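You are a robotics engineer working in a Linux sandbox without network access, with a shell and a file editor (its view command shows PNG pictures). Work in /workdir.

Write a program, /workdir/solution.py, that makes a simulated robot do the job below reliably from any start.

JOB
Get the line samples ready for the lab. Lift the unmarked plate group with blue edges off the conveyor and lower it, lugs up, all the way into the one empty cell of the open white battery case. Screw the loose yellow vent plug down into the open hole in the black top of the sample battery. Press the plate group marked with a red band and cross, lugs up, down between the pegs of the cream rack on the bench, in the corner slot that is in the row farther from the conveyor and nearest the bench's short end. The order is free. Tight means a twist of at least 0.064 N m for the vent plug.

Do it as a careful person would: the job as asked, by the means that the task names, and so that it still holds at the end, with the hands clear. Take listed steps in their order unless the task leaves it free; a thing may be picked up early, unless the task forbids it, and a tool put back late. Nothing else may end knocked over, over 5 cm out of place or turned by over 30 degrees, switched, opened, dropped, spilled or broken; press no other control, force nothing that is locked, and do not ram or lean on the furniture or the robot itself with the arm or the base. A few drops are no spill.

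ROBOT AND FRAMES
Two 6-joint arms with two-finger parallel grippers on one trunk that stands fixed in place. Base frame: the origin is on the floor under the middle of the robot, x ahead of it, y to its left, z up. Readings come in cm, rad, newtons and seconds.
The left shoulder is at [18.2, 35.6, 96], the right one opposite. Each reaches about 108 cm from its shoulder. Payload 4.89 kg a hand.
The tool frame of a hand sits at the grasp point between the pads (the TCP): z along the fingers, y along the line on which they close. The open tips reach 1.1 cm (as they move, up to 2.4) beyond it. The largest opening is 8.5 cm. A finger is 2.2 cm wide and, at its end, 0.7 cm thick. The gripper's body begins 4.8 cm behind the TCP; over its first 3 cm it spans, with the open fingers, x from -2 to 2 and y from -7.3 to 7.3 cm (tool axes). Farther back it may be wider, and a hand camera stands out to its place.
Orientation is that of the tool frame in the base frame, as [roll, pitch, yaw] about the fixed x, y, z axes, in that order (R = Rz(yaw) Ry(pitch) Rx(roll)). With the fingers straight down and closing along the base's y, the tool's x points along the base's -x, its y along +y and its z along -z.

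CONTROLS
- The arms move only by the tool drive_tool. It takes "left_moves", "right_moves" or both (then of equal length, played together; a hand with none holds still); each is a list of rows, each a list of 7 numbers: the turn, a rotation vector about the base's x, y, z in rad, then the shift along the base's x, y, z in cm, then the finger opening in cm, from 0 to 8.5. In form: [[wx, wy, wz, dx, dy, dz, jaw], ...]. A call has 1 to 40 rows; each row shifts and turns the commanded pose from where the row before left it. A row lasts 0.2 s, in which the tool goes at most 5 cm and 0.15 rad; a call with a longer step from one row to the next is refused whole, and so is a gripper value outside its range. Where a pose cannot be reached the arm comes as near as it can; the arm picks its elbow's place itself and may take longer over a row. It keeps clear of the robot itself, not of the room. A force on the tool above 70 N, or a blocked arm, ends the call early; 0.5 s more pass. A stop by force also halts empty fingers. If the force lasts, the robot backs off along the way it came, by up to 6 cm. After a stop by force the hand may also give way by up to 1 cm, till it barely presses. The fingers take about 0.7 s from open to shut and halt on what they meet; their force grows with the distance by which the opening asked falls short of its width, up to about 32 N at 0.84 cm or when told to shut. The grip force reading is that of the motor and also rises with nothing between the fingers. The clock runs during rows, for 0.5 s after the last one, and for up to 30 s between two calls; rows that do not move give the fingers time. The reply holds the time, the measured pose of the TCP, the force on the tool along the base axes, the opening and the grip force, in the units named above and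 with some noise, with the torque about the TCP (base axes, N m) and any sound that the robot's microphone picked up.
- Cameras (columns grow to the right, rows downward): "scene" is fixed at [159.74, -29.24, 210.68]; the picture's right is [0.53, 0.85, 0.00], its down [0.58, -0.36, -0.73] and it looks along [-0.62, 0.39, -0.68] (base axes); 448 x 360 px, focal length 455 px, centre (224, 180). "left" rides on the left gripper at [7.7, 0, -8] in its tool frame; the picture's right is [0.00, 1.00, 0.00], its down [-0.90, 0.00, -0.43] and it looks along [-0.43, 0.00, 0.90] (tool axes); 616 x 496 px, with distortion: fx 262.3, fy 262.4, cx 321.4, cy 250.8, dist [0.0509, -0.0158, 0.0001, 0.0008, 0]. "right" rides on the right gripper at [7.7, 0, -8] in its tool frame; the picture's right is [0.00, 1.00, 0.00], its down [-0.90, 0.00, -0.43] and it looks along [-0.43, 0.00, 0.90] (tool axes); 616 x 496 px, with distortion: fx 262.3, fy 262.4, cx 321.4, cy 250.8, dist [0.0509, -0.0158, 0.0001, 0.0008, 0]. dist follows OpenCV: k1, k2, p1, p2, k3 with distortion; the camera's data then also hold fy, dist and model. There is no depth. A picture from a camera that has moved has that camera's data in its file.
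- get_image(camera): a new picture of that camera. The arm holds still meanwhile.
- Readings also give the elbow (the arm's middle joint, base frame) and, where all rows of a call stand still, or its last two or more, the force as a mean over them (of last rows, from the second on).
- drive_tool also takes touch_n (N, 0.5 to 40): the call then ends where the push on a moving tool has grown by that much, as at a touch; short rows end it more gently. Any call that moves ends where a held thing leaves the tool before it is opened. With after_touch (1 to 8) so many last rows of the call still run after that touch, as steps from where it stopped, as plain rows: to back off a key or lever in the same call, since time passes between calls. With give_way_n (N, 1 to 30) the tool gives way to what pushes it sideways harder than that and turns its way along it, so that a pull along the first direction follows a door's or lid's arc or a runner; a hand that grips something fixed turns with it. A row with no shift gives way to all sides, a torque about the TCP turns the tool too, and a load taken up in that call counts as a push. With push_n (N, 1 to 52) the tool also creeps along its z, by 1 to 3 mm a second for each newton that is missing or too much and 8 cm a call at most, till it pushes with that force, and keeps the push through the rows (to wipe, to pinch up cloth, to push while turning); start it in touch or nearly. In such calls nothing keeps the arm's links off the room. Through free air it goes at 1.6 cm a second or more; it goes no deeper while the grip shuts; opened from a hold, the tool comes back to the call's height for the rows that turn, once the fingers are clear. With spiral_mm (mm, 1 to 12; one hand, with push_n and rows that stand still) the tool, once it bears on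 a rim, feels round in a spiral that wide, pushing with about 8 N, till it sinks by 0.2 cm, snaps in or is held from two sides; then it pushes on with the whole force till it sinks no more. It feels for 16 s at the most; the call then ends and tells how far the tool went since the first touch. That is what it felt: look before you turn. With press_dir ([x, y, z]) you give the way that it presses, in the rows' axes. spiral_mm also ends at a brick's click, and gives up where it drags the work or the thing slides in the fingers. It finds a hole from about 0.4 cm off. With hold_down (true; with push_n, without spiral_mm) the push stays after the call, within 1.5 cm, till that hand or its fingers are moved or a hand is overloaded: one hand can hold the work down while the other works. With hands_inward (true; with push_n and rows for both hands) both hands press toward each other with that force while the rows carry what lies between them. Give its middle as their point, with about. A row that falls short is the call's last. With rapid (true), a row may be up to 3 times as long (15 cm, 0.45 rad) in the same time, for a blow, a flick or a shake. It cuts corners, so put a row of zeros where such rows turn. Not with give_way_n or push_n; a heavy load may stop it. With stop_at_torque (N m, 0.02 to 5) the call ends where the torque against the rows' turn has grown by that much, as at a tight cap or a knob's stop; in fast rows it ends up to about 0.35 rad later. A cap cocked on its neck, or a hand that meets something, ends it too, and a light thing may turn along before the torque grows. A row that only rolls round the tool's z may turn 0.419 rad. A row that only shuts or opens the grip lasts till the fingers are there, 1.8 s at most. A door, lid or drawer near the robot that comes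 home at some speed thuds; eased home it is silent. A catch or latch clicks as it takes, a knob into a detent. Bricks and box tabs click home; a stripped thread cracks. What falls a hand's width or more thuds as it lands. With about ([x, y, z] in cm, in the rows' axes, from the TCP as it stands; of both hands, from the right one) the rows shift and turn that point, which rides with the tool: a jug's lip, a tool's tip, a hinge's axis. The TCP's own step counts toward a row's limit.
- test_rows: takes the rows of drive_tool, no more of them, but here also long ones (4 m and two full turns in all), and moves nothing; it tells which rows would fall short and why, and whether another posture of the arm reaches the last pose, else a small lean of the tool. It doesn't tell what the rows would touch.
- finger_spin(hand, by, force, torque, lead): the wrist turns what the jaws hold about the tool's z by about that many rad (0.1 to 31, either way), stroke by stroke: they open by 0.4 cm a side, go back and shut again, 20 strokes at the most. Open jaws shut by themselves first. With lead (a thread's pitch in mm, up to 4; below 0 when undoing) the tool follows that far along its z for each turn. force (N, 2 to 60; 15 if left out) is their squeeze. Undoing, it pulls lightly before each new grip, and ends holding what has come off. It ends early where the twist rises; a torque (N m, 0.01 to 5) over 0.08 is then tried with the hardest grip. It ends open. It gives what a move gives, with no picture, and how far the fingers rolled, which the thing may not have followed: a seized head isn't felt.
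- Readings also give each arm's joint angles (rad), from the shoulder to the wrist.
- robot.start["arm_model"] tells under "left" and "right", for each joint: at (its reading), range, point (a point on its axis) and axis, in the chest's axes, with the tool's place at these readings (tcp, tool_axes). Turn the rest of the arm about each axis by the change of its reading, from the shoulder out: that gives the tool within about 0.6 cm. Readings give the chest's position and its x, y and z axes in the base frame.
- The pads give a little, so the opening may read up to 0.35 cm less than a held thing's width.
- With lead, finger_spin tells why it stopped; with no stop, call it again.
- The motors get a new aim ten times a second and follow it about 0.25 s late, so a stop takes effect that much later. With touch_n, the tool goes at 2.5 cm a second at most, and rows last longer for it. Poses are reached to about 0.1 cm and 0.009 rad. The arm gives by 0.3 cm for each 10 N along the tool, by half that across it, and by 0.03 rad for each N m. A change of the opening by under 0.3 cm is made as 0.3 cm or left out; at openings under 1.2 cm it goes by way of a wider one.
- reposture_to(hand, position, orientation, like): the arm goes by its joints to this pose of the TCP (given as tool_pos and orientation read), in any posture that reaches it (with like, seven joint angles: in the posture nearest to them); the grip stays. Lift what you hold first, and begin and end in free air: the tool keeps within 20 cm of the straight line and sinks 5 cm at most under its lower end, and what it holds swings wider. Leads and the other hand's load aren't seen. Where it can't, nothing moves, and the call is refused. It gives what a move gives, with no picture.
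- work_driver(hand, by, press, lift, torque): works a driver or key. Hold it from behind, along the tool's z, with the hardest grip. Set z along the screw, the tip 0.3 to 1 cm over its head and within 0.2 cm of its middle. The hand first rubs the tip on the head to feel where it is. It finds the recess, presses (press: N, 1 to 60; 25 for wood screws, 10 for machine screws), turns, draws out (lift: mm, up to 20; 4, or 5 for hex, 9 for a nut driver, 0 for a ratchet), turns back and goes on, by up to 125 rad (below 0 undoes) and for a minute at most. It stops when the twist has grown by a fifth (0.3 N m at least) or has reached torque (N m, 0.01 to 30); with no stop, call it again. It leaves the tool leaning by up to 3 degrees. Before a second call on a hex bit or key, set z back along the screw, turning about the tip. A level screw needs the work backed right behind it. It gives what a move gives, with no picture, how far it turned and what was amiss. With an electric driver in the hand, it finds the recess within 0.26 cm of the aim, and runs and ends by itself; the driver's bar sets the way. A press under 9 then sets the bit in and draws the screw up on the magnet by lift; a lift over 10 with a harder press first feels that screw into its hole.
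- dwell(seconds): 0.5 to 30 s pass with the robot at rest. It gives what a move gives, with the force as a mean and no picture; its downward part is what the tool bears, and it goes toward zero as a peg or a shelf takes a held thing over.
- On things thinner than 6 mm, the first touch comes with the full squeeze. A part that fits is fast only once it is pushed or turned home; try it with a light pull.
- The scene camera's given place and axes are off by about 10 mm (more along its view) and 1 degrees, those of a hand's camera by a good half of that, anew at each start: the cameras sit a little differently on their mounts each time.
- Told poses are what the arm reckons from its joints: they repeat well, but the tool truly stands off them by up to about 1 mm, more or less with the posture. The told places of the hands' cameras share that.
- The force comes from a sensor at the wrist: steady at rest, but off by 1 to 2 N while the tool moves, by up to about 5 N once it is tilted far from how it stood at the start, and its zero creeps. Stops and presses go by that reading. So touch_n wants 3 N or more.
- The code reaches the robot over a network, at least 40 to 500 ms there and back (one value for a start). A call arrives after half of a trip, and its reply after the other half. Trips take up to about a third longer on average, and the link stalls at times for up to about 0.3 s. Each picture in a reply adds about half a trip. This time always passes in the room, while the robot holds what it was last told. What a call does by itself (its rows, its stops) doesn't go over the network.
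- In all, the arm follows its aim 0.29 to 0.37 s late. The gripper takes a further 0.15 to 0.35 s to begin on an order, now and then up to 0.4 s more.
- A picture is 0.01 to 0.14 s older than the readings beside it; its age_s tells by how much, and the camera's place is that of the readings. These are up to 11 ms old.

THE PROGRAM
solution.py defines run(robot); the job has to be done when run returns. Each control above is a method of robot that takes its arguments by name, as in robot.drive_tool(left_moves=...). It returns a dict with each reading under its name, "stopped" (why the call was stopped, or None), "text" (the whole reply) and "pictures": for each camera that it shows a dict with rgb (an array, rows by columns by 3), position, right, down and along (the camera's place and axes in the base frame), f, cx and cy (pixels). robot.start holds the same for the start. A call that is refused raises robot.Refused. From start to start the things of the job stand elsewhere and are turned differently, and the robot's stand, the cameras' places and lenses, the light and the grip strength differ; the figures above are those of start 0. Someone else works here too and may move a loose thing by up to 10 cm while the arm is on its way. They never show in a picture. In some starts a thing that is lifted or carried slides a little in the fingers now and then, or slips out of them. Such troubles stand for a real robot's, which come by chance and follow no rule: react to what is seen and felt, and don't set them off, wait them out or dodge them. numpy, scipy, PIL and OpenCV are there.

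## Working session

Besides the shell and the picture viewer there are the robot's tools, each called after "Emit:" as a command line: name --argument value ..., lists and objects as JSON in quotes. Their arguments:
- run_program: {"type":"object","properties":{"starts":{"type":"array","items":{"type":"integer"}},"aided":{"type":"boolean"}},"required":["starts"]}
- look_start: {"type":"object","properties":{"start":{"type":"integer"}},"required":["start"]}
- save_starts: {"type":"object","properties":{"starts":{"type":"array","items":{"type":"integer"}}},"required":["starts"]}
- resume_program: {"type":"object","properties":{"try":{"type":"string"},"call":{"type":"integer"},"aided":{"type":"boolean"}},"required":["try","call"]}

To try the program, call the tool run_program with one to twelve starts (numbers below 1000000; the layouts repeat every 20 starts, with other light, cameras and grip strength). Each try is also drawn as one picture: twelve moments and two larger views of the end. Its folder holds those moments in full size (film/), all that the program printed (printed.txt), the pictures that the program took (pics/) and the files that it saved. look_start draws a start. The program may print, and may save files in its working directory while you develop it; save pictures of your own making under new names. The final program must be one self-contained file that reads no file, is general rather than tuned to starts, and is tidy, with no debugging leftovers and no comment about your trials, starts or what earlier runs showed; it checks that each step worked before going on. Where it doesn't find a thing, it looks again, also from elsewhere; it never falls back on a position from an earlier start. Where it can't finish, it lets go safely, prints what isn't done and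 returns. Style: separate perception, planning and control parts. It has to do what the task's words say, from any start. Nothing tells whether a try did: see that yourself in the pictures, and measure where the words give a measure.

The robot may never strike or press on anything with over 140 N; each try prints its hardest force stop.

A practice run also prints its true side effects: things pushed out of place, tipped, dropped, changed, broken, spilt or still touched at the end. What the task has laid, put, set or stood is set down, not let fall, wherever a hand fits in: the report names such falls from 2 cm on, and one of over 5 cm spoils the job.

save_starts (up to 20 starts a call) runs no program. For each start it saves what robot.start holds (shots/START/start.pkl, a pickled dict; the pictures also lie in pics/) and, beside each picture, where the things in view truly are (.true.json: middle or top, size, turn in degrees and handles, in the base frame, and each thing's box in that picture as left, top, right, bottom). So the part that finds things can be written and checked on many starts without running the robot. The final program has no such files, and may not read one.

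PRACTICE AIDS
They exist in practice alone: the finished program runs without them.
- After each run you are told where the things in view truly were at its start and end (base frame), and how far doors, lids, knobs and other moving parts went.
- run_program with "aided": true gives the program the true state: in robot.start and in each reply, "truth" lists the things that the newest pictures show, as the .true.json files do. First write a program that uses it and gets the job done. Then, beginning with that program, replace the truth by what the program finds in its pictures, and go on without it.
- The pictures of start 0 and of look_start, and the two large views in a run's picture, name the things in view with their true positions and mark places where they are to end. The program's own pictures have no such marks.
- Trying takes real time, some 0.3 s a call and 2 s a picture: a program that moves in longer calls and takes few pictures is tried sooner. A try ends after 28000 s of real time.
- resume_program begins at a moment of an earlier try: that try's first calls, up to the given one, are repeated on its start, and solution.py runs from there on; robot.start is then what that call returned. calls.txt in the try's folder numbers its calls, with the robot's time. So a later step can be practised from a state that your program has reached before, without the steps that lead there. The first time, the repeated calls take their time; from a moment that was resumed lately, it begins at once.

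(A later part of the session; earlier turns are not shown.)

```bash
cd /workdir/dev; cat s3_plan.py s3b_grips.py s4_ctrl.py
```

```text
# ======================================================================================================
# Planning: reach and clearance
# ======================================================================================================

ARM_BASE = np.array([6.0, -42.0, 96.0])      # of the right arm; the left arm is its mirror image
UPPER_ARM, FOREARM, WRIST_OFFSET, WRIST_LINK, TOOL_LENGTH = 42.5, 39.2, 13.4, 10.0, 24.2
JOINT_LOW = np.array([-2.967, -1.658, 0.035, -1.152, -2.967, -3.054])
JOINT_HIGH = np.array([2.967, 1.955, 2.862, 4.765, 2.967, 3.054])
CAMERA_PLACE = np.array([7.7, 0.0, -8.0])
VIA_HEIGHTS, VIA_DISTANCES = (115, 119, 123, 127, 132), (0, 4, 12, 28)


def tip_reach(gap):
    """How far the finger tips reach beyond the TCP at this opening."""
    return np.sqrt(5.75 ** 2 - (gap / 2 - 0.55) ** 2) - 3.3


def hand_spheres(gap, tips=True):
    """The hand as rows (x, y, z, radius) in the tool frame."""
    e, y = tip_reach(gap), gap / 2
    side = [(x, y + 0.7, e - 3.0, 0.7) for x in (-0.5, 0.5)] + [(x, y + 1.2, e - 4.3, 0.8) for x in (-1.2, 1.2)]
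    side += [(0, y + 2.1, e - 4.7, 1.3), (0, 4.2 + y / 2, -4.8, 1.0), (0, 5.9 + y / 8, -7.2, 1.1), (0, 2.5, -8.5, 2.3)]
    side += [(-4.4, 1.15, z, 1.35) for z in (-9.2, -11.0)] + [(2.2, 1.5, -9.5, 1.6)]
    if tips:
        side += [(x, y + out, e - back, out) for x in (-0.7, 0.7) for out, back in ((0.45, 0.45), (0.6, 1.6))]
    middle = [(0, 0, -7.0, 2.2), (0, 0, -12.5, 4.3), (0, 0, -16.0, 4.2), (0, 0, -20.0, 4.3), (0, 0, -24.2, 4.3),
              (0, 0, -28.0, 4.3), (8.3, 0, -9.5, 2.0), (5.5, 0, -11.3, 1.0)]
    return np.array(side + [(x, -y, z, r) for x, y, z, r in side] + middle)


@dataclass
class Posture:
    slack: np.ndarray       # how much farther the arm could stretch; below zero where it cannot take the pose
    roll: np.ndarray        # the last joint, in rad
    links: np.ndarray       # the arm as spheres, one set for each pose


def posture(hand, points, axes):
    """Solves the arm, elbow up, for many tool poses at once."""
    mirror = np.array([1.0, -1.0 if hand == 'left' else 1.0, 1.0])
    axes = axes * mirror[:, None] * mirror
    wrist = points * mirror - ARM_BASE - TOOL_LENGTH * axes[:, :, 2]
    pan = np.arctan2(wrist[:, 1], wrist[:, 0]) - np.arcsin(
        WRIST_OFFSET / np.maximum(np.hypot(wrist[:, 0], wrist[:, 1]), WRIST_OFFSET))
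    plane = Rotation.from_rotvec(pan[:, None] * UP).as_matrix()
    out, side = plane[:, :, 0], plane[:, :, 1]
    q = plane.transpose(0, 2, 1) @ axes
    swing = np.arctan2(-q[:, 0, 2], -q[:, 2, 2])
    r = (wrist * out).sum(1) - WRIST_LINK * np.cos(swing)
    z = wrist[:, 2] + WRIST_LINK * np.sin(swing)
    span = np.hypot(r, z)
    bend = np.arccos(np.clip((span ** 2 - UPPER_ARM ** 2 - FOREARM ** 2) / (2 * UPPER_ARM * FOREARM), -1, 1))
    lift = np.arctan2(r, z) - np.arctan2(FOREARM * np.sin(bend), UPPER_ARM + FOREARM * np.cos(bend))
    roll = np.arctan2(q[:, 1, 0], q[:, 1, 1])
    joints = np.stack([pan, lift, np.maximum(bend, 0.1), lift + bend - swing, np.arccos(q[:, 1, 2]), roll], 1)
    usable = ((joints > JOINT_LOW + 0.05) & (joints < JOINT_HIGH - 0.05)).all(1) & (np.abs(q[:, 1, 2]) < 0.95)
    elbow = UPPER_ARM * (np.sin(lift)[:, None] * out + np.cos(lift)[:, None] * UP)
    end = r[:, None] * out + z[:, None] * UP
    links = []
    for a, b, radius, count in ((13.8 * side, elbow + 13.8 * side, 5.2, 10), (elbow + 2 * side, elbow + 15 * side, 5.7, 4),
                                (elbow + 0.7 * side, end + 0.7 * side, 4.0, 12), (end - 3 * side, end + 13 * side, 4.2, 6),
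                                (1.38 * (end + WRIST_OFFSET * side) - 0.38 * wrist, wrist, 4.2, 6)):
        centres = (a[:, None] + np.linspace(0, 1, count)[:, None] * (b - a)[:, None] + ARM_BASE) * mirror
        links.append(np.concatenate([centres, np.full((len(a), count, 1), radius)], 2))
    return Posture(np.where(usable, UPPER_ARM + FOREARM - span, -99.0), roll, np.concatenate(links, 1))


def stacked(poses):
    angles = [[pose.heading, 180 - pose.tilt] for pose in poses]
    return np.array([pose.point for pose in poses]), Rotation.from_euler('ZY', angles, degrees=True).as_matrix()


def body(hand, poses, spheres):
    """Slack of the arm, and the spheres of arm and hand, at each of the poses."""
    points, axes = stacked(poses)
    arm = posture(hand, points, axes)
    placed = np.repeat(spheres[None], len(poses), 0)
    placed[:, :, :3] = points[:, None] + spheres[:, :3] @ axes.transpose(0, 2, 1)
    return arm, np.concatenate([arm.links, placed], 1)


def room(hand, poses, spheres, obstacles):
    """The arm's posture, and its clearance from the obstacles, at each of the poses."""
    arm, parts = body(hand, poses, spheres)
    rows = parts.reshape(-1, 4)
    gaps = [(obstacle.distance(rows[:, :3]) - rows[:, 3]).reshape(len(poses), -1).min(1) for obstacle in obstacles]
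    return arm, np.min(gaps + [np.full(len(poses), 99.0)], 0)


def assess(hand, poses, spheres, obstacles):
    """The least slack of the arm and the least clearance from the obstacles along a path."""
    arm, clearance = room(hand, poses, spheres, obstacles)
    return arm.slack.min() if np.all(np.abs(np.diff(arm.roll)) < 2.0) else -99.0, clearance.min()


def between(start, goal, step=2.0, angle=6.0):
    """Poses along a straight move, without its start."""
    count = int(max(1, np.ceil(np.linalg.norm(goal.point - start.point) / step),
                    np.ceil(np.hypot(goal.heading - start.heading, goal.tilt - start.tilt) / angle)))
    return [Pose(start.point + t * (goal.point - start.point), start.heading + t * (goal.heading - start.heading),
                 start.tilt + t * (goal.tilt - start.tilt)) for t in np.arange(1, count + 1) / count]


def along(waypoints, step=2.0, angle=6.0):
    return [pose for a, b in zip(waypoints, waypoints[1:]) for pose in between(a, b, step, angle)]


def arm_base(hand):
    return ARM_BASE * [1, -1 if hand == 'left' else 1, 1]


def unwound(hand, pose):
    """The same pose, with its heading counted so that the wrist need not turn through its stop."""
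    out = pose.point - arm_base(hand)
    ahead = bearing(out) + (1 if hand == 'left' else -1) * np.degrees(np.arctan2(WRIST_OFFSET, np.hypot(*out[:2])))
    return replace(pose, heading=ahead + wrap(pose.heading - ahead))


@dataclass
class Spheres:
    """An obstacle made of rows (x, y, z, radius)."""
    rows: np.ndarray

    def distance(self, points):
        return (cdist(points, self.rows[:, :3]) - self.rows[:, 3]).min(1)


def route(hand, start, goal, spheres, obstacles, margin=2.5):
    """The shortest free way to the goal: straight, or through higher and nearer places above both ends."""
    ends = stacked([start, goal])[0]
    at_ends = room(hand, [start, goal], spheres, obstacles)[1] - 0.2

    def free(poses):
        arm, clearance = room(hand, poses, spheres, obstacles)
        needed = np.minimum((at_ends + 0.2 * (cdist(stacked(poses)[0], ends) - 12).clip(0)).min(1), margin)
        return (arm.slack > 0.1) & (clearance >= needed), arm.roll

    @cache
    def passable(a, b):
        good, roll = free(between(nodes[a], nodes[b]))
        return good.all() and np.all(np.abs(np.diff(roll)) < 2.0)

    vias = [replace(way, point=at_height(end - inward * direction(bearing(end - arm_base(hand))), max(height, end[2])))
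            for end, way, height, inward in itertools.product(ends, (start, goal), VIA_HEIGHTS, VIA_DISTANCES)]
    nodes = [start, goal, *itertools.compress(vias, free(vias)[0])]
    states = [[*node.point, 0.1 * node.heading, 0.1 * node.tilt] for node in nodes]
    costs = cdist(states, states) + 3.0
    while True:
        before, path = dijkstra(costs, indices=0, return_predecessors=True)[1], [1]
        while path[0] > 0:
            path.insert(0, before[path[0]])
        if path[0] < 0:
            raise Trouble(f'no free way for the {hand} hand')
        blocked = next((leg for leg in zip(path, path[1:]) if not passable(*leg)), None)
        if blocked is None:
            return [nodes[k] for k in path[1:]]
        costs[blocked] = np.inf


def viewpoint(hand, target, heading, tilt, distance, spheres, obstacles, screens):
    """A pose near the one asked for from which the hand's camera sees the target beyond the fingers."""
    ray = np.array([-sind(13), 0.0, cosd(13)])
    screens = [screen for screen in screens if screen.distance(target) > 1.5]
    options = itertools.product(range(-10, 65, 5), (0, 15, -15, 30, -30, 50, -50, 75, -75), (0, 4, 8, 14, 22))
    for lean, swing, back in sorted(options, key=lambda o: abs(o[0]) + 0.7 * abs(o[1]) + 2 * o[2]):
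        pose = Pose(target, heading + swing, tilt + lean)
        sight = target - np.linspace(4, distance + back, 12)[:, None] * (pose.axes @ ray)
        if all(screen.distance(sight).min() > 1.2 for screen in screens):
            pose = unwound(hand, replace(pose, point=sight[-1] - pose.axes @ CAMERA_PLACE))
            slack, clearance = assess(hand, [pose], spheres, obstacles)
            if slack > 2 and clearance > 3.5:
                return pose
    raise Trouble(f'the {hand} hand finds no place to look from')


# ======================================================================================================
# Planning: grips
# ======================================================================================================

# Grips on the faces of a plate group that keep the palm and knuckles off its lugs: the tilt,
# how far the TCP stays short of the group's middle, and how far it is below the top of the plates.
FACE_GRIPS = np.array([(20, 0.3, 1.3), (35, 0.3, 0.5), (45, 0.5, 0.15), (50, 0.7, 0.15), (55, 1.0, 0.0)])
WIDE, PLUG_OPEN, LUG_OPEN = 7.0, 3.7, 3.0    # finger openings round a group, the plug and a lug
LUG_DEPTH = 1.1


def face_grip(hand, group, tilt):
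    short, depth = (np.interp(abs(tilt), FACE_GRIPS[:, 0], FACE_GRIPS[:, k]) for k in (1, 2))
    return unwound(hand, Pose(group.point(-np.sign(tilt) * short, 0, GROUP[2] - depth), group.heading, tilt))


def both_ways(box):
    return [box, box.facing(box.heading + 180)]


def laden(group, grip):
    """The spheres of a hand that holds the group."""
    points = np.array([group.point(x, 0, z) for x in (-4.3, -1.4, 1.4, 4.3) for z in (2, 5, 8, 11, 13.2)])
    return np.vstack([hand_spheres(GROUP[1]), np.c_[(points - grip.point) @ grip.axes, np.full(len(points), 2.6)]])


def plan_bench_grip(hand, group, slot, obstacles):
    """A grip with which the group can be both lifted and lowered into the slot: (group, tilt, slot), facing the hand's way."""
    options = []
    for tilt, source, target in itertools.product((20, -20, 15, -15, 35, -35), both_ways(group), both_ways(slot)):
        poses = [face_grip(hand, box, tilt).shifted(z * UP) for box in (source, target) for z in range(0, 12, 2)]
        arm, clearance = room(hand, poses, hand_spheres(WIDE), obstacles)
        if arm.slack.min() > 0.5 and clearance.min() > 0.3:
            merit = 10 * min(clearance.min(), 1.2) + 2 * min(arm.slack.min(), 4) - 0.3 * abs(abs(tilt) - 20) - 2 * (tilt < 0)
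            options.append((merit - 0.01 * abs(poses[0].heading - poses[-1].heading), source, tilt, target))
    if not options:
        raise Trouble('no grip reaches both the group and its slot')
    return max(options, key=lambda option: option[0])[1:]


def plan_belt_grip(hand, group, obstacles):
    """A grip at the middle of the group on the conveyor, or None. Its tilt leaves the far lug free for the other hand."""
    for tilt in range(50, 56):
        grip = face_grip(hand, group, tilt)
        slack, clearance = assess(hand, [grip], hand_spheres(WIDE), obstacles)
        if slack > 0.4 and clearance > 1.0:
            return grip
    return None


def plan_drag(hand, group, obstacles, way=5.5):
    """For a group beyond reach: a grip at its near end, and the poses that draw it nearer along the prongs."""
    options = []
    for tilt, short, skew in itertools.product(range(40, 59, 2), (5.5, 5.9, 6.3), (0, -4, 4)):
        grip = unwound(hand, Pose(group.point(-short, 0, GROUP[2] - 0.9), group.heading + skew, tilt))
        path = [Pose(grip.point + 0.8 * UP * (0 < d < way) - d * direction(group.heading), grip.heading, tilt - 2 * d)
                for d in np.linspace(0, way, 9)]
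        slack, clearance = assess(hand, path, hand_spheres(WIDE), obstacles)
        options.append((min(slack, 0.6) + min(slack, clearance - 0.5, 0.6) - 0.3 * short - 0.04 * abs(skew), slack, clearance, path))
    _, slack, clearance, path = max(options, key=lambda option: option[0])
    if slack < 0 or clearance < 0.3:
        raise Trouble('the group on the conveyor is out of reach')
    return path


def plan_lift(hand, grip, height):
    """The steepest way up; an arm at full stretch has to come nearer as it rises."""
    path, way = [], 0.0
    for rise in np.linspace(1.5, height, 8):
        poses = [grip.shifted(rise * UP - (way + more) * direction(grip.heading)) for more in np.arange(0, 12, 0.25)]
        steps = np.argmax(room(hand, poses, hand_spheres(WIDE), [])[0].slack > min(0.2 + 0.1 * rise, 1.0))
        path.append(poses[steps])
        way += 0.25 * steps
    return path


def lug_pose(lug_top, heading, tilt, depth, gap=LUG_WIDTH):
    """The pose at which the lowest corners of the finger tips are `depth` below the top of a lug."""
    tips = Pose(lug_top + (1.1 * sind(tilt) - depth) * UP + sind(tilt) * direction(heading), heading, tilt)
    return tips.drawn_back(tip_reach(gap))


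def plan_lug_grip(hand, group, seat_z, obstacles):
    """Heading and tilt for the second hand, which takes the group by the lug that is farther from the first."""
    lug = group.point(LUG_X, 0, WITH_LUGS[2])
    for tilt, side in itertools.product(range(0, 45, 5), (90, -90)):
        grip = unwound(hand, lug_pose(lug, group.heading + side, tilt, 1.0))
        poses = [grip.shifted(3 * UP).drawn_back(3), grip.shifted(3 * UP), grip]
        seated = grip.shifted((seat_z - group.foot[2]) * UP)
        slack, clearance = assess(hand, poses, hand_spheres(LUG_OPEN), obstacles)
        if min(slack, assess(hand, [seated], hand_spheres(LUG_OPEN), [])[0]) > 1.0 and clearance > 0.3:
            return grip.heading, tilt
    raise Trouble('the second hand cannot reach the lug')


def plug_pose(foot, heading, tilt):
    """The pose at which the finger tips end just above the foot of a vent plug."""
    reach = tip_reach(2 * PLUG_RADIUS)
    point = foot + (reach * cosd(tilt) + 1.1 * sind(tilt) + 0.2) * UP - max(0, reach * sind(tilt) - 0.6) * direction(heading)
    return Pose(point, heading, tilt)


def battery_parts(battery, open_vent=None):
    """The battery as obstacles: its box, its plugs and its terminals."""
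    parts = [Box(battery.foot, battery.heading, BATTERY - 0.3 * UP)]
    parts += [Box(battery.point(x, VENT_Y, BATTERY[2]), 0, LOOSE_PLUG.size, PLUG_RADIUS) for x in CELL_X if x != open_vent]
    return parts + [Box(battery.point(x, -4.3, BATTERY[2]), 0, (2.4, 2.4, 2.3), 1.2) for x in (-11.5, 11.5)]


@dataclass
class PlugPlan:
    tilt: float
    pick_heading: float
    first: float            # each stroke turns the hand from this heading ...
    last: float             # ... clockwise to this one


def plan_plug(hand, plug, battery, vent, obstacles):
    """The least tilt that lets the hand both pick the plug up and turn it in its hole."""
    hole = battery.point(vent, VENT_Y, BATTERY[2])
    lid = battery_parts(battery, vent)
    options = []
    for tilt in range(0, 50, 5):
        headings = bearing(hole - arm_base(hand)) + np.arange(-75, 76, 5)
        arm, clearance = room(hand, [plug_pose(hole + z * UP, h, tilt) for z in (0, 2.5) for h in headings],
                              hand_spheres(PLUG_OPEN), lid + obstacles)
        free = ((arm.slack > 0.5) & (clearance > 0.1)).reshape(2, -1).all(0)
        stroke = max((list(h for h, _ in run) for ok, run in itertools.groupby(zip(headings, free), lambda p: p[1]) if ok),
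                     key=len, default=[0])
        headings = bearing(plug.foot - arm_base(hand)) + np.arange(-150, 151, 10)
        arm, clearance = room(hand, [plug_pose(plug.foot + z * UP, h, tilt) for z in range(0, 22, 3) for h in headings],
                              hand_spheres(PLUG_OPEN + 1), obstacles + [battery])
        clearance = np.where(arm.slack > 0.5, clearance, -9).reshape(-1, len(headings)).min(0)
        best = (np.minimum(clearance, 3) - 0.005 * np.abs(headings - stroke[-1])).argmax()
        middle, half = np.mean(stroke), min(35, np.ptp(stroke) / 2)
        if half >= 10 and clearance[best] > 0.4:
            merit = min(half, 25) + 10 * min(clearance[best], 1.2) - 0.3 * tilt
            options.append((merit, PlugPlan(tilt, headings[best], middle + half, middle - half)))
    if not options:
        raise Trouble('no grip reaches both the plug and its hole')
    return max(options, key=lambda option: option[0])[1]


def furniture(rack, conveyor):
    """The bench, the conveyor with its prongs and machine, and the post between the two."""
    boxes = [Box(np.array([110.0, 0.0, 0.0]), 0, (160, 240, BENCH_Z - 0.5))]
    if conveyor:
        boxes += [Box(conveyor.point(0, 0, -10), conveyor.heading, (28, 300, 11.5)),
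                  Box(conveyor.point(3, 54), conveyor.heading, (24, 60, 35)),
                  Box(conveyor.point(-25, 40, -10), conveyor.heading, (20, 40, 19))]
    if conveyor and rack:
        boxes.append(Box(rack.foot + turn(conveyor.heading) @ [25, 5, 0], conveyor.heading, (8, 8, 120)))
    return boxes


# ======================================================================================================
# Control
# ======================================================================================================

class Arm:
    """One arm. The robot takes steps, not places, so each move starts from the measured pose."""

    def __init__(self, robot, hand, readings):
        self.robot, self.hand, self.readings = robot, hand, readings
        self.jaw = 8.5

    def reading(self, name):
        return np.array(self.readings[f'{self.hand}_{name}'], float)

    @property
    def frame(self):
        return self.reading('tool_pos'), Rotation.from_euler('xyz', self.reading('orientation')).as_matrix()

    @property
    def pose(self):
        return unwound(self.hand, Pose.of(*self.frame, 0.0))

    @property
    def gap(self):
        return float(self.reading('finger_gap'))

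    def holds(self, width):
        return self.jaw < width - 0.3 and -0.45 < self.gap - width < 0.3

    def call(self, control, **arguments):
        try:
            self.readings.update(getattr(self.robot, control)(**arguments))
        except self.robot.Refused as refusal:
            raise Trouble(f'the robot refused a move: {refusal}') from refusal

    def drive(self, turns, shifts, **options):
        """Plays rows; returns whether an asked-for touch ended them."""
        rows = np.c_[turns, shifts, np.full(len(shifts), self.jaw)]
        for first in range(0, len(rows), 40):
            self.call('drive_tool', **{f'{self.hand}_moves': rows[first:first + 40].tolist()}, **options)
            stopped = self.readings['stopped']
            if stopped and 'touch_n' in options and 'as was asked' in stopped:
                return True
            if stopped and 'spiral_mm' not in options:
                raise Trouble(f'the {self.hand} hand {stopped}')
        return False

    def follow(self, points, axes, **options):
        turns = Rotation.from_matrix(axes[1:] @ axes[:-1].transpose(0, 2, 1)).as_rotvec()
        return self.drive(turns, np.diff(points, axis=0), **options)

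    def move(self, waypoints, step=4.5, **options):
        points, axes = stacked([self.pose, *along([self.pose, *waypoints], step, min(7.0, 2 * step + 1))])
        axes[0] = self.frame[1]
        return self.follow(points, axes, **options)

    def reach(self, waypoints, step=4.5, tolerance=0.1):
        """Moves through free air and makes sure of the end."""
        def miss():
            return np.linalg.norm(self.pose.point - waypoints[-1].point)

        self.move(waypoints, step)
        if tolerance < miss() < 1.5:
            self.move(waypoints[-1:], step)
        if miss() > max(tolerance, 0.4):
            raise Trouble(f'the {self.hand} hand fell {miss():.1f} cm short of its aim')

    def shift(self, vector, step=1.0, **options):
        count = int(np.linalg.norm(vector) / step) + 1
        return self.drive(np.zeros((count, 3)), np.tile(vector / count, (count, 1)), **options)

    def grip(self, jaw):
        self.jaw = jaw
        self.drive(np.zeros((4, 3)), np.zeros((4, 3)))

    def feel(self):
        """The force and the torque at rest."""
        self.call('dwell', seconds=0.6)
        return np.array([self.reading('contact_force'), self.reading('ft_torque')])
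```

```bash
cd /workdir/dev; cat s5a_place.py dbg.py
```

```text
# ======================================================================================================
# The workplace: what has been seen, and how the hands get about in it
# ======================================================================================================

PARKED = {'left': Pose(np.array([38.0, 55.0, 130.0]), 0, 0), 'right': Pose(np.array([38.0, -40.0, 130.0]), 0, 0)}
SURVEY = {  # x, y, z, heading, tilt: views of the hand's side of the room that overlap and differ in direction
    'right': [(50, -20, 136, 0, 0), (48, -8, 130, 75, -15), (66, -6, 126, 45, 0),
              (80, -30, 128, 0, 15), (70, -36, 130, -60, 10), (52, -16, 127, -115, -10)],
    'left': [(52, 26, 134, 0, 0), (50, 14, 128, -115, -15), (64, 20, 126, -55, -10),
             (66, 24, 126, 70, -5), (76, 32, 125, 35, 25), (80, 46, 124, 0, 25)]}
IN_SIGHT = {'right': [SAMPLE_BATTERY, OPEN_CASE, RED_GROUP, PEG_RACK, LOOSE_PLUG], 'left': [OPEN_CASE, BLUE_GROUP]}
CLOSE_LOOKS = {  # the height looked at, the distance, the tilt, and the headings from the arm's own direction
    RED_GROUP: (10, 23, 10, (65, 0)), BLUE_GROUP: (9, 23, 35, (8, 33)), OPEN_CASE: (16, 24, 0, (-20, 45)),
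    PEG_RACK: (2, 27, 0, (-30, 40)), LOOSE_PLUG: (1, 24, 5, (-30, 30)), SAMPLE_BATTERY: (18, 23, 0, (-40, 40))}


def other(hand):
    return 'left' if hand == 'right' else 'right'


class Workplace:
    def __init__(self, robot):
        readings = dict(robot.start)
        self.robot = robot
        self.arms = {hand: Arm(robot, hand, readings) for hand in PARKED}
        self.cameras = {hand: Camera() for hand in PARKED}
        self.shapes = {hand: hand_spheres(8.5) for hand in PARKED}
        self.places = {}
        self.conveyor = None

    def screens(self, *without):
        return [box for kind, box in self.places.items() if kind not in (PEG_RACK, LOOSE_PLUG, *without)]

    def obstacles(self, hand, *without):
        things = [part for kind, box in self.places.items() if kind not in without
                  for part in (battery_parts(box) if kind is SAMPLE_BATTERY else [box])]
        second = body(other(hand), [self.arms[other(hand)].pose], self.shapes[other(hand)])[1][0]
        return furniture(self.places.get(PEG_RACK), self.conveyor) + things + [Spheres(second)]

    def go(self, hand, goal, step=4.5, tolerance=1.0, without=()):
        arm = self.arms[hand]
        way = route(hand, arm.pose, unwound(hand, goal), self.shapes[hand], self.obstacles(hand, *without))
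        arm.reach(way, step, tolerance)

    def open(self, hand, jaw):
        """Sets the opening of an empty hand for its next move."""
        self.arms[hand].jaw = jaw
        self.shapes[hand] = hand_spheres(jaw)

    def park(self, hand):
        if np.linalg.norm(self.arms[hand].pose.point - PARKED[hand].point) > 2:
            self.go(hand, PARKED[hand])

    def picture(self, hand):
        view = View(self.robot.get_image(camera=hand)['pictures'][hand], self.arms[hand].gap)
        view.mount(self.cameras[hand].error)
        return view

    def survey(self, hand, kinds, again=0):
        """Looks over the hand's side of the room, on each further go from other places."""
        self.park(other(hand))
        self.open(hand, 8.5)
        views = []
        for *point, heading, tilt in SURVEY[hand]:
            shift = min(again, 1) * (4 * UP + 5 * direction(180 + 60 * (-1) ** again))
            self.go(hand, Pose(np.array(point) + shift, heading + 6 * again * (-1) ** again, tilt))
            views.append(self.picture(hand))
            self.cameras[hand].add(views[-1])
        self.cameras[hand].calibrate()
        found = set()
        for kind in kinds:
            if box := kind.find(views, self.screens(kind)):
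                self.note(kind, box)
                found.add(kind)
        return found

    def note(self, kind, box):
        if kind is not SAMPLE_BATTERY:
            box = min(both_ways(box), key=lambda way: abs(wrap(way.heading - bearing(box.foot))))
        self.places[kind] = box
        if kind is BLUE_GROUP and self.conveyor is None:
            self.conveyor = box
        return box

    def look(self, hand, target, distance, tilt, headings, screens):
        views = []
        for heading in headings:
            self.go(hand, viewpoint(hand, target, bearing(target - arm_base(hand)) + heading, tilt, distance,
                                    self.shapes[hand], self.obstacles(hand), screens))
            views.append(self.picture(hand))
        return views

    def locate(self, hand, kind, spot=lambda box: box.foot):
        """The exact place of a thing and close pictures of it. What has gone from its place is searched for anew."""
        height, distance, tilt, headings = CLOSE_LOOKS[kind]
        lost = kind not in self.places
        self.park(other(hand))
        for attempt in range(5):
            if lost and not self.survey(hand, [kind], attempt + 1):
                continue
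            screens = self.screens(kind)
            views = self.look(hand, at_height(spot(self.places[kind]), kind.level + height), distance, tilt,
                              np.add(headings, 6 * attempt * (-1) ** attempt), screens)
            if box := kind.refit(views, self.places[kind], screens):
                return self.note(kind, box), views
            box = kind.find(views, screens)
            lost = box is None
            if box:
                self.note(kind, box)
        raise Trouble(f'the {kind.name} was not found')

    def confirm(self, kind, views, screens=()):
        """Makes sure by a last look that a thing still stands where it was found."""
        box = self.places[kind]
        fit = kind.fit(views, box.foot, box.heading, [*self.screens(kind), *screens])
        if fit.score < 0.8 * kind.least_score or np.linalg.norm(fit.point - box.foot) > 0.7:
            raise Trouble(f'the {kind.name} does not show where it stood')
        return fit.box(kind.size)




import pickle,builtins,time,sys,traceback
np.set_printoptions(precision=2,suppress=True,linewidth=200)
_log=open("log.txt","w"); _shots=[]; _truth={}; _st={}
def log(*a,**k): builtins.print(*a,**k,file=_log,flush=True)
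def print(*a): builtins.print(*a); log('PRINT',*a)
def _who(): return '/'.join([f.name for f in traceback.extract_stack() if f.name not in('_who','_run_code','_run_module_as_main','follow','complete','call','_call','drive','<module>','run','_run','do','_pic','_fit','<lambda>','<listcomp>')][-3:])
_c=Arm.call
def _call(a,control,**arguments):
    _c(a,control,**arguments)
    t=a.readings; h=a.hand; P=a.pose; _st['n']=_st.get('n',0)+1
    o={k:v for k,v in arguments.items() if not k.endswith('moves') and k not in('hand','seconds')}
    s=t['stopped'] or ''; s='TOUCH' if 'as was asked' in s else s[:90]
    log('#%d %.0f'%(_st['n'],t['clock']),h[0],_who(),P.point,'%.0f/%.1f'%(P.heading,P.tilt),'F',np.round(t[h+'_contact_force'],1),'T',np.array(t[h+'_ft_torque']),'g',t[h+'_finger_gap'],t[h+'_gripper_force'],o or '',s,*[l for l in t['text'].split('\n') if not l.startswith(('left','right','clock','chest','stopped'))])
Arm.call=_call
def _pic(self,hand):
    r=self.robot.get_image(camera=hand); _st['n']=_st.get('n',0)+1; v=View(r['pictures'][hand],self.arms[hand].gap); v.mount(self.cameras[hand].error)
    p=dict(r['pictures'][hand]); p['rgb']=cv2.imencode('.png',np.asarray(p['rgb']))[1]
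    for t in r.get('truth',[]): _truth[t['name']]=t
    _st['truth']=r.get('truth',[]); v.index=len(_shots)
    _shots.append(dict(name=_who(),hand=hand,pic=p,truth=r.get('truth',[]),gap=self.arms[hand].gap,frames={h:a.frame for h,a in self.arms.items()},error=self.cameras[hand].error))
    return v
Workplace.picture=_pic
_f=fit_edges; _fits=[]
def fit_edges(views,model,point,axes,spans,screens=(),**k):
    f=_f(views,model,point,axes,spans,screens,**k); w=_who()
    _fits.append(dict(who=w,views=[v.index for v in views],point=point,axes=axes,spans=spans,fit=(f.point,f.axes,f.score)))
    if 'find' not in w or f.score>.3:
        near=[t for t in list(_st['truth'])+list(_truth.values()) if 'foot_top_z' in t and 'white' not in t['name']]
        c=lambda t:f.point+f.axes[:,2]*t['size'][2]/2
        t=min(near,key=lambda t:np.linalg.norm(t['centre']-c(t))+(t not in _st['truth'])*.5,default=None)
        e='' if t is None or np.linalg.norm(t['centre']-c(t))>3 else 'ERR %s %s %.1f tilt %s'%(t['name'][:9],(c(t)-t['centre'])@f.axes,wrap(bearing(f.axes[:,0])-t['yaw'],90),t['tilt'])
        log('  fit',w.replace('/fit_edges',''),[v.index for v in views],f.point,'%.1f pitch %.1f'%(bearing(f.axes[:,0]),np.degrees(-f.axes[2,0])),'moved',(f.point-point)@f.axes,'%.2f/%.2f/%d'%(f.score,f.weakest,f.samples),e)
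    return f
_r=run
def run(robot):
    try: _r(robot)
    except Exception: log(traceback.format_exc()); raise
    finally: pickle.dump((_shots,_fits),open('shots.pkl','wb'))
_ct=cell_texture
def cell_texture(*a):
    t=_ct(*a); log('   tex %.3f'%t,end=''); return t
```

```bash
cd /workdir/dev; cat s5b_job.py
```

```text
# ======================================================================================================
# The job
# ======================================================================================================

TRIES = 5
TIGHT = 0.064               # N m


class Step:
    """One of the three parts of the job: look whether it is done, work on it, and look again."""
    title, hand, kind, width, opening = '', 'right', None, GROUP[1], WIDE

    def __init__(self, place):
        self.place, self.arm = place, place.arms[self.hand]
        self.hold = None            # how the thing sits in the hand
        self.way_up = []            # the poses by which it was lifted
        self.way_back = None        # a free pose that the hand can go straight back to from a tight place

    def complete(self):
        for attempt in range(TRIES + 1):
            try:
                if self.is_done():
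                    return True
                if attempt < TRIES:
                    self.work()
            except Trouble as trouble:
                print(f'Trying to {self.title}: {trouble}.')
                self.recover()
        return False

    def recover(self):
        """Gets the hand clear, and sets what it still holds back down where it was taken."""
        try:
            if not self.holding():
                self.let_go()
            else:
                self.back_off()
                self.put_back()
        except Trouble as trouble:
            print(f'Getting clear: {trouble}.')

    def holding(self):
        return self.hold is not None and self.arm.holds(self.width)

    def check_hold(self):
        if not self.holding():
            raise Trouble(f'the {self.kind.name} is not in the fingers, which are {self.arm.gap:.1f} cm apart')

    def take(self, box, grip, hover):
        """Closes the hand on the thing at `box`, after a last look from `hover`."""
        self.place.open(self.hand, self.opening)
        self.place.go(self.hand, hover, tolerance=0.2)
        self.place.confirm(self.kind, [self.place.picture(self.hand)])
        self.way_back = hover
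        if self.arm.move([grip], 1.0, touch_n=6):
            raise Trouble(f'the fingers met something on their way to the {self.kind.name}')
        self.arm.grip(0)
        self.hold, self.way_up = Hold.of(box.foot, turn(box.heading), grip.point, grip.axes), [grip]
        self.check_hold()

    def lift(self, path, shape):
        self.way_up, self.way_back = self.way_up + path, path[-1]
        self.place.shapes[self.hand] = shape
        self.arm.move(path, 1.0)
        self.check_hold()
        self.way_back = None

    def carry(self, goal):
        self.place.go(self.hand, goal, 2.5, 0.25, without=[self.kind])
        self.check_hold()

    def put_back(self):
        self.carry(self.way_up[-1])
        self.way_back = self.way_up[-1]
        self.arm.move([*self.way_up[-2::-1], self.way_up[0].shifted(-0.5 * UP)], 0.5, touch_n=10)
        self.let_go()

    def let_go(self, opening=None):
        self.place.open(self.hand, opening or self.opening)
        self.arm.grip(self.arm.jaw)
        self.hold = None
        self.back_off()

    def back_off(self):
        goal, self.way_back = self.way_back, None
        if goal:
            self.arm.move([goal], 1.2)

    def feel_top(self, hand, point, heading, tilt, force):
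        """Presses on a point with the shut fingers; returns how much higher than that it was met."""
        arm, pose = self.place.arms[hand], lug_pose(point, heading, tilt, 0.0, 0.0)
        self.place.open(hand, 0.0)
        self.place.go(hand, pose.shifted(2.5 * UP), tolerance=0.15)
        arm.shift(-4.3 * UP, 0.2, touch_n=force)
        excess = arm.pose.point[2] - pose.point[2]
        arm.shift((2.5 - excess) * UP)
        return excess


class GroupStep(Step):
    held_model = None

    def held(self):
        """The held group's foot and axes."""
        return self.hold.seen_from(*self.arm.frame)

    def held_box(self):
        foot, axes = self.held()
        return Box(foot, bearing(axes[:, 0]), WITH_LUGS)

    def over(self, pocket, z):
        return self.hold.pose_for(self.hand, replace(pocket, foot=at_height(pocket.foot, z)))

    def measure_hold(self, views):
        """The group may have slid or turned between the fingers."""
        foot, axes = self.held()
        fit = max((fit_edges(views, self.held_model, foot - slide * UP, axes, [1.2, 0.2, 0.8, 0, 7, 0]) for slide in (0, 1, 2)),
                  key=lambda fit: fit.score)
        if fit.samples < 20 or fit.score < 0.45:
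            raise Trouble(f'the {self.kind.name} does not show in the hand as it should')
        self.hold = Hold.of(fit.point, fit.axes, *self.arm.frame)

    def enter(self, pocket, rim_z):
        """Feels the foot of the held group in past the rim of a pocket; each touch tells which way to move over."""
        above = self.over(pocket, rim_z + 0.8)
        self.way_back = above.shifted(3 * UP)
        for _ in range(8):
            self.arm.reach([above], 1.0, 0.1)
            free = self.arm.feel()
            if not self.arm.shift(-3.0 * UP, 0.3, touch_n=4):
                return
            force, torque = self.arm.feel() - free
            foot, axes = self.held()
            above = above.shifted(sidestep(force, torque, foot - self.arm.frame[0], axes))
            self.check_hold()
            self.arm.shift((above.point[2] - self.arm.frame[0][2]) * UP)
        raise Trouble(f'the {self.kind.name} does not go in')


def sidestep(force, torque, foot, axes):
    """A small level step away from where the foot of a group, at `foot` from the TCP, has touched."""
    if np.hypot(*force[:2]) > 0.6 * abs(force[2]):
        return 0.2 * direction(bearing(force))
    contact = np.array([foot[2] * force[0] - 100 * torque[1], foot[2] * force[1] + 100 * torque[0], 0]) / max(force[2], 1.0)
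    side = ((contact - at_height(foot, 0)) @ axes)[:2] / (GROUP[:2] / 2)
    return -0.22 * axes[:, :2] @ np.where(np.abs(side) >= 0.6 * np.abs(side).max(), np.sign(side), 0)


class RackRedGroup(GroupStep):
    title, kind, held_model = 'press the red-marked plate group into the rack', RED_GROUP, RED_GROUP_MODEL + BLUE_GROUP_MODEL
    slot = None

    def is_done(self):
        place = self.place
        if place.conveyor is None:
            place.locate('left', BLUE_GROUP)
        rack, views = place.locate('right', PEG_RACK, lambda box: rack_slot(box, place.conveyor).foot)
        self.slot = rack_slot(rack, place.conveyor)
        fit = fit_edges(views, RED_GROUP_MODEL, self.slot.foot, turn(self.slot.heading), [0.8, 0.8, 1.5, 0, 0, 0])
        return RED_GROUP.convincing(fit) and np.linalg.norm(fit.point - self.slot.foot) < 0.6

    def work(self):
        place, rim_z = self.place, BENCH_Z + RACK[2]
        group, _ = place.locate('right', RED_GROUP)
        group, tilt, slot = plan_bench_grip('right', group, self.slot, place.obstacles('right', RED_GROUP))
        grip = face_grip('right', group, tilt)
        self.take(group, grip, grip.shifted(8 * UP))
        self.lift([grip.shifted(10 * UP)], laden(group, grip))
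        self.carry(self.over(slot, rim_z + 3))
        view = place.picture('right')
        self.measure_hold([view])
        place.confirm(PEG_RACK, [view], [self.held_box()])
        self.enter(slot, rim_z)
        self.arm.shift((slot.foot[2] - self.held()[0][2] - 1.2) * UP, 0.5, touch_n=20)
        if self.held()[0][2] > slot.foot[2] + 0.6:
            raise Trouble('the red-marked plate group stops short of the bottom of its slot')
        place.places[RED_GROUP] = slot
        self.let_go(6.0)


class LoadBlueGroup(GroupStep):
    title, hand, kind, held_model = 'lower the blue-edged plate group into the case', 'left', BLUE_GROUP, BLUE_GROUP_MODEL
    cell_x = None

    def cell(self, case):
        foot = case.point(self.cell_x, 0, CASE_FLOOR)
        return min(both_ways(Box(foot, case.heading + 90, WITH_LUGS)),
                   key=lambda way: abs(wrap(way.heading - bearing(foot - arm_base('left')))))

    def is_done(self):
        place = self.place
        case, views = place.locate('left', OPEN_CASE)
        empty = empty_cells(views, case)
        if len(empty) == 1:
            self.cell_x = empty[0]
            return False
        if empty or self.cell_x is None:
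            raise Trouble(f'the case shows {len(empty)} empty cells')
        place.places.pop(BLUE_GROUP, None)
        place.park('left')
        cell = self.cell(case)
        heading, tilt = plan_lug_grip('right', cell, cell.foot[2], place.obstacles('right', OPEN_CASE))
        excess = self.feel_top('right', cell.point(LUG_X, 0, WITH_LUGS[2]), heading, tilt, 8)
        if abs(excess) > 0.5:
            raise Trouble(f'the lug of the group in the case stands {excess:.1f} cm too high')
        return True

    def work(self):
        place, rim_z = self.place, BENCH_Z + CASE[2]
        group, grip = self.within_reach()
        self.take(group, grip, grip.drawn_back(5).shifted(2 * UP))
        self.lift(plan_lift('left', grip, rim_z + 3 - group.foot[2]), laden(group, grip))
        self.carry(self.over(self.cell(place.places[OPEN_CASE]), rim_z + 3))
        cell = self.line_up()
        self.enter(cell, rim_z)
        pose = self.arm.pose
        lowest = pose.point[2] - tip_reach(GROUP[1]) * cosd(pose.tilt) - 1.1 * sind(pose.tilt)
        if self.arm.shift((rim_z + 0.6 - lowest) * UP, 0.5, touch_n=10):
            raise Trouble('the blue-edged plate group sticks in the cell')
        self.hand_over(cell)

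    def within_reach(self):
        """The group on the conveyor and a grip for it. If it stands too far off, it is first drawn nearer."""
        for _ in range(3):
            group, _ = self.place.locate('left', BLUE_GROUP)
            obstacles = self.place.obstacles('left', BLUE_GROUP)
            if grip := plan_belt_grip('left', group, obstacles):
                return group, grip
            path = plan_drag('left', group, obstacles)
            self.take(group, path[0], path[0].drawn_back(2).shifted(4 * UP))
            self.arm.move(path[1:], 0.7, touch_n=30)
            self.place.places[BLUE_GROUP] = replace(group, foot=group.foot + at_height(self.arm.pose.point - path[0].point, 0))
            self.way_back = self.arm.pose.shifted(4 * UP - 3 * direction(group.heading))
            self.let_go()
        raise Trouble('the group on the conveyor stays out of reach')

    def line_up(self):
        """The second hand looks at the hanging group and the case together; returns the cell as it sees it."""
        place = self.place
        place.open('right', 8.5)
        views = place.look('right', at_height(self.held()[0], BENCH_Z + CASE[2] + 4), 26, 25, (-10, 25), [])
        self.measure_hold(views + [place.picture('left')])
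        return self.cell(place.confirm(OPEN_CASE, views, [self.held_box()]))

    def hand_over(self, cell):
        """The fingers that hold the faces do not fit into the cell, so the second hand lowers the group by a lug."""
        place, second = self.place, self.place.arms['right']
        height = self.take_lug(cell)
        self.way_back = self.arm.pose.drawn_back(8)
        self.let_go(5.5)
        place.places.pop(BLUE_GROUP)
        second.feel()
        second.shift(-0.25 * direction(cell.heading) - 1.0 * UP, 0.4)
        second.shift((0.3 - height) * UP, 0.4, touch_n=14)
        second.feel()
        second.grip(LUG_WIDTH + 0.5)
        second.shift(5 * UP)

    def take_lug(self, cell):
        """The second hand feels for the top of the free lug and grips it; returns how high the group hangs."""
        place, second = self.place, self.place.arms['right']
        place.shapes['left'] = hand_spheres(GROUP[1])
        place.places[BLUE_GROUP] = group = replace(cell, foot=at_height(cell.foot, self.held()[0][2]))
        heading, tilt = plan_lug_grip('right', group, cell.foot[2], place.obstacles('right', OPEN_CASE, BLUE_GROUP))
        lug = group.point(LUG_X, 0, WITH_LUGS[2])
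        for _ in range(3):
            lug = lug + self.feel_top('right', lug, heading, tilt, 3) * UP
            self.check_hold()
            grip = lug_pose(lug, heading, tilt, LUG_DEPTH)
            place.open('right', LUG_OPEN)
            second.reach([grip.shifted(2 * UP)], 1.0)
            if not second.move([grip], 0.4, touch_n=5):
                second.grip(0)
                if second.holds(LUG_WIDTH):
                    return lug[2] - WITH_LUGS[2] - cell.foot[2]
                second.grip(LUG_OPEN)
            second.shift(3 * UP)
        raise Trouble('the second hand gets no hold of the lug')

    def recover(self):
        try:
            self.place.park('right')
        except Trouble as trouble:
            print(f'Getting clear: {trouble}.')
        super().recover()


class ScrewInPlug(Step):
    title, kind, width, opening = 'screw the vent plug into the sample battery', LOOSE_PLUG, 2 * PLUG_RADIUS, PLUG_OPEN + 1
    vent, vents, tight = None, (), False

    def is_done(self):
        battery, views = self.place.locate('right', SAMPLE_BATTERY)
        self.vents = open_vents(views, battery)
        if len(self.vents) == 1:
            self.vent, self.tight = self.vents[0], False
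        elif self.vents or self.vent is None:
            raise Trouble(f'the battery shows {len(self.vents)} open holes')
        seat = battery.point(self.vent, VENT_Y, BATTERY[2])
        fit = fit_edges(views, PLUG_MODEL, seat, turn(0), [0.5, 0.5, 1.0, 0, 0, 0])
        return self.tight

    def work(self):
        place, arm = self.place, self.arm
        battery = place.places[SAMPLE_BATTERY]
        plug, _ = place.locate('right', LOOSE_PLUG)
        plan = plan_plug('right', plug, battery, self.vent, place.obstacles('right', LOOSE_PLUG, SAMPLE_BATTERY))
        grip = unwound('right', plug_pose(plug.foot, plan.pick_heading, plan.tilt))
        self.take(plug.facing(grip.heading), grip, grip.shifted(6 * UP))
        squeeze = self.width - 0.2 - 0.84 * min(1.0, 24 / float(arm.reading('gripper_force')))
        self.lift([grip.shifted(21 * UP)], hand_spheres(self.width))
        hole = Box(battery.point(self.vent, VENT_Y, BATTERY[2]), plan.first, plug.size)
        seated = self.hold.pose_for('right', hole)
        self.carry(seated.shifted(3.5 * UP))
        view = place.picture('right')
        place.confirm(SAMPLE_BATTERY, [view])
        fit = fit_edges([view], PLUG_MODEL, *self.hold.seen_from(*arm.frame), [0.6, 0.2, 0.6, 0, 0, 0])
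        self.way_back = seated.shifted(4 * UP)
        arm.reach([seated.shifted(1.5 * UP)], 1.0, 0.08)
        if not arm.shift(-1.8 * UP, 0.15, touch_n=4):
            raise Trouble('the plug met no neck')
        del place.places[LOOSE_PLUG]
        self.screw(hole.foot, plan.first - plan.last, squeeze)
        self.way_back = arm.pose.shifted(4 * UP)
        self.let_go(PLUG_OPEN)

    def screw(self, axis, span, squeeze):
        """Turns stroke by stroke until the plug stands against the fingers with more than the twist asked for."""
        arm, firm_strokes = self.arm, 0
        shares = np.linspace(0, 1, int(span / 4) + 2)
        points, axes = stacked([arm.pose.turned_about(axis, -span * share) for share in shares])
        for stroke in range(int(900 / span)):
            arm.grip(squeeze)
            self.check_hold()
            sink = THREAD_LEAD * span / 360 if stroke * span < 300 else 0
            arm.follow(points - np.outer(sink * shares, UP), axes)
            loaded, lever = arm.feel(), arm.frame[0] - axis
            arm.grip(PLUG_OPEN)
            force, torque = loaded - arm.feel()
            twist = torque[2] + np.cross(lever, force)[2] / 100
            firm_strokes = firm_strokes + 1 if twist > 1.4 * TIGHT else 0
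            if firm_strokes == 2:
                self.tight = True
                return
            arm.follow(points[::-1], axes[::-1])
        raise Trouble('the plug does not come tight')


def run(robot):
    place = Workplace(robot)
    for hand in ('right', 'left'):
        place.survey(hand, IN_SIGHT[hand])
    undone = [step.title for step in (RackRedGroup, ScrewInPlug, LoadBlueGroup) if not step(place).complete()]
    for hand in PARKED:
        place.park(hand)
    print(f'Not done: {"; ".join(undone)}.' if undone else 'The job is done.')
```

```bash
cd /workdir; ls runs | tail -12; grep -n "enter" runs/023_*8*/log.txt 2>/dev/null | head -5; cat dev/tr.py; cat dev/x1.py
```

```text
021_start12
021_start4
021_start7
022_start12
023_start0
023_start1
023_start2
023_start3
023_start5
023_start6
023_start7
023_start8
50:#43 94 r enter/reach/move [ 75.36   5.39 108.41] 46/20.1 F [  0.2   0.9 -12.2] T [-0.12  0.08 -0.02] g 3.8 44.3  
51:#44 95 r work/enter/feel [ 75.36   5.39 108.42] 46/20.1 F [  0.5   0.8 -12. ] T [-0.13  0.11 -0.02] g 3.8 43.4  
52:#45 97 r work/enter/shift [ 75.39   5.38 107.08] 46/20.1 F [  0.1   0.8 -13.1] T [-0.08  0.01 -0.04] g 3.8 44.3 {'touch_n': 4} TOUCH
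53:#46 99 r work/enter/feel [ 75.38   5.38 107.06] 46/20.1 F [  0.3   0.6 -12.6] T [-0.08  0.05 -0.02] g 3.8 43.9  
54:#47 100 r work/enter/shift [ 75.41   5.37 108.36] 46/20.1 F [  0.3   0.  -12.4] T [-0.01  0.05 -0.01] g 3.8 43.7  
import pickle,sys,numpy as np
S,F=pickle.load(open(f'runs/{sys.argv[1]}/shots.pkl','rb')); last={}
for i,s in enumerate(S):
    for t in s['truth']:
        if t['name'] in('plate group','red-crossed plate group','empty battery case','dry sample battery','fourth rack slot') or (t['name']=='vent plug' and abs(t['centre'][2]-108.2)>.15):
            c=np.array(t.get('centre',t.get('top')))
            if t['name'] not in last or np.linalg.norm(last[t['name']]-c)>.15:
                if t['name'] in last: print(i,s['name'],t['name'],c,'yaw',t.get('yaw'),'tilt',t.get('tilt'),'tcp',s['frames']['left' if t['name']=='plate group' else 'right'][0])
                last[t['name']]=c

def run(robot):
    r=dict(robot.start); print(list(r))
    r.update(robot.dwell(seconds=0.5)); a=Arm(robot,'right',r); a.jaw=4.7; P=a.pose; print(P)
    for k,(step,n) in enumerate(((1.0,6),(1.0,6),(0.5,6),(0.3,4),(1.0,10))):
        t=a.move([P.shifted(-3*UP)],step,touch_n=n); print(step,n,t,a.pose.point,r['stopped'])
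        if k==0:
            for c in('scene','right'): robot.get_image(camera=c)
        a.move([P],1.0)
```

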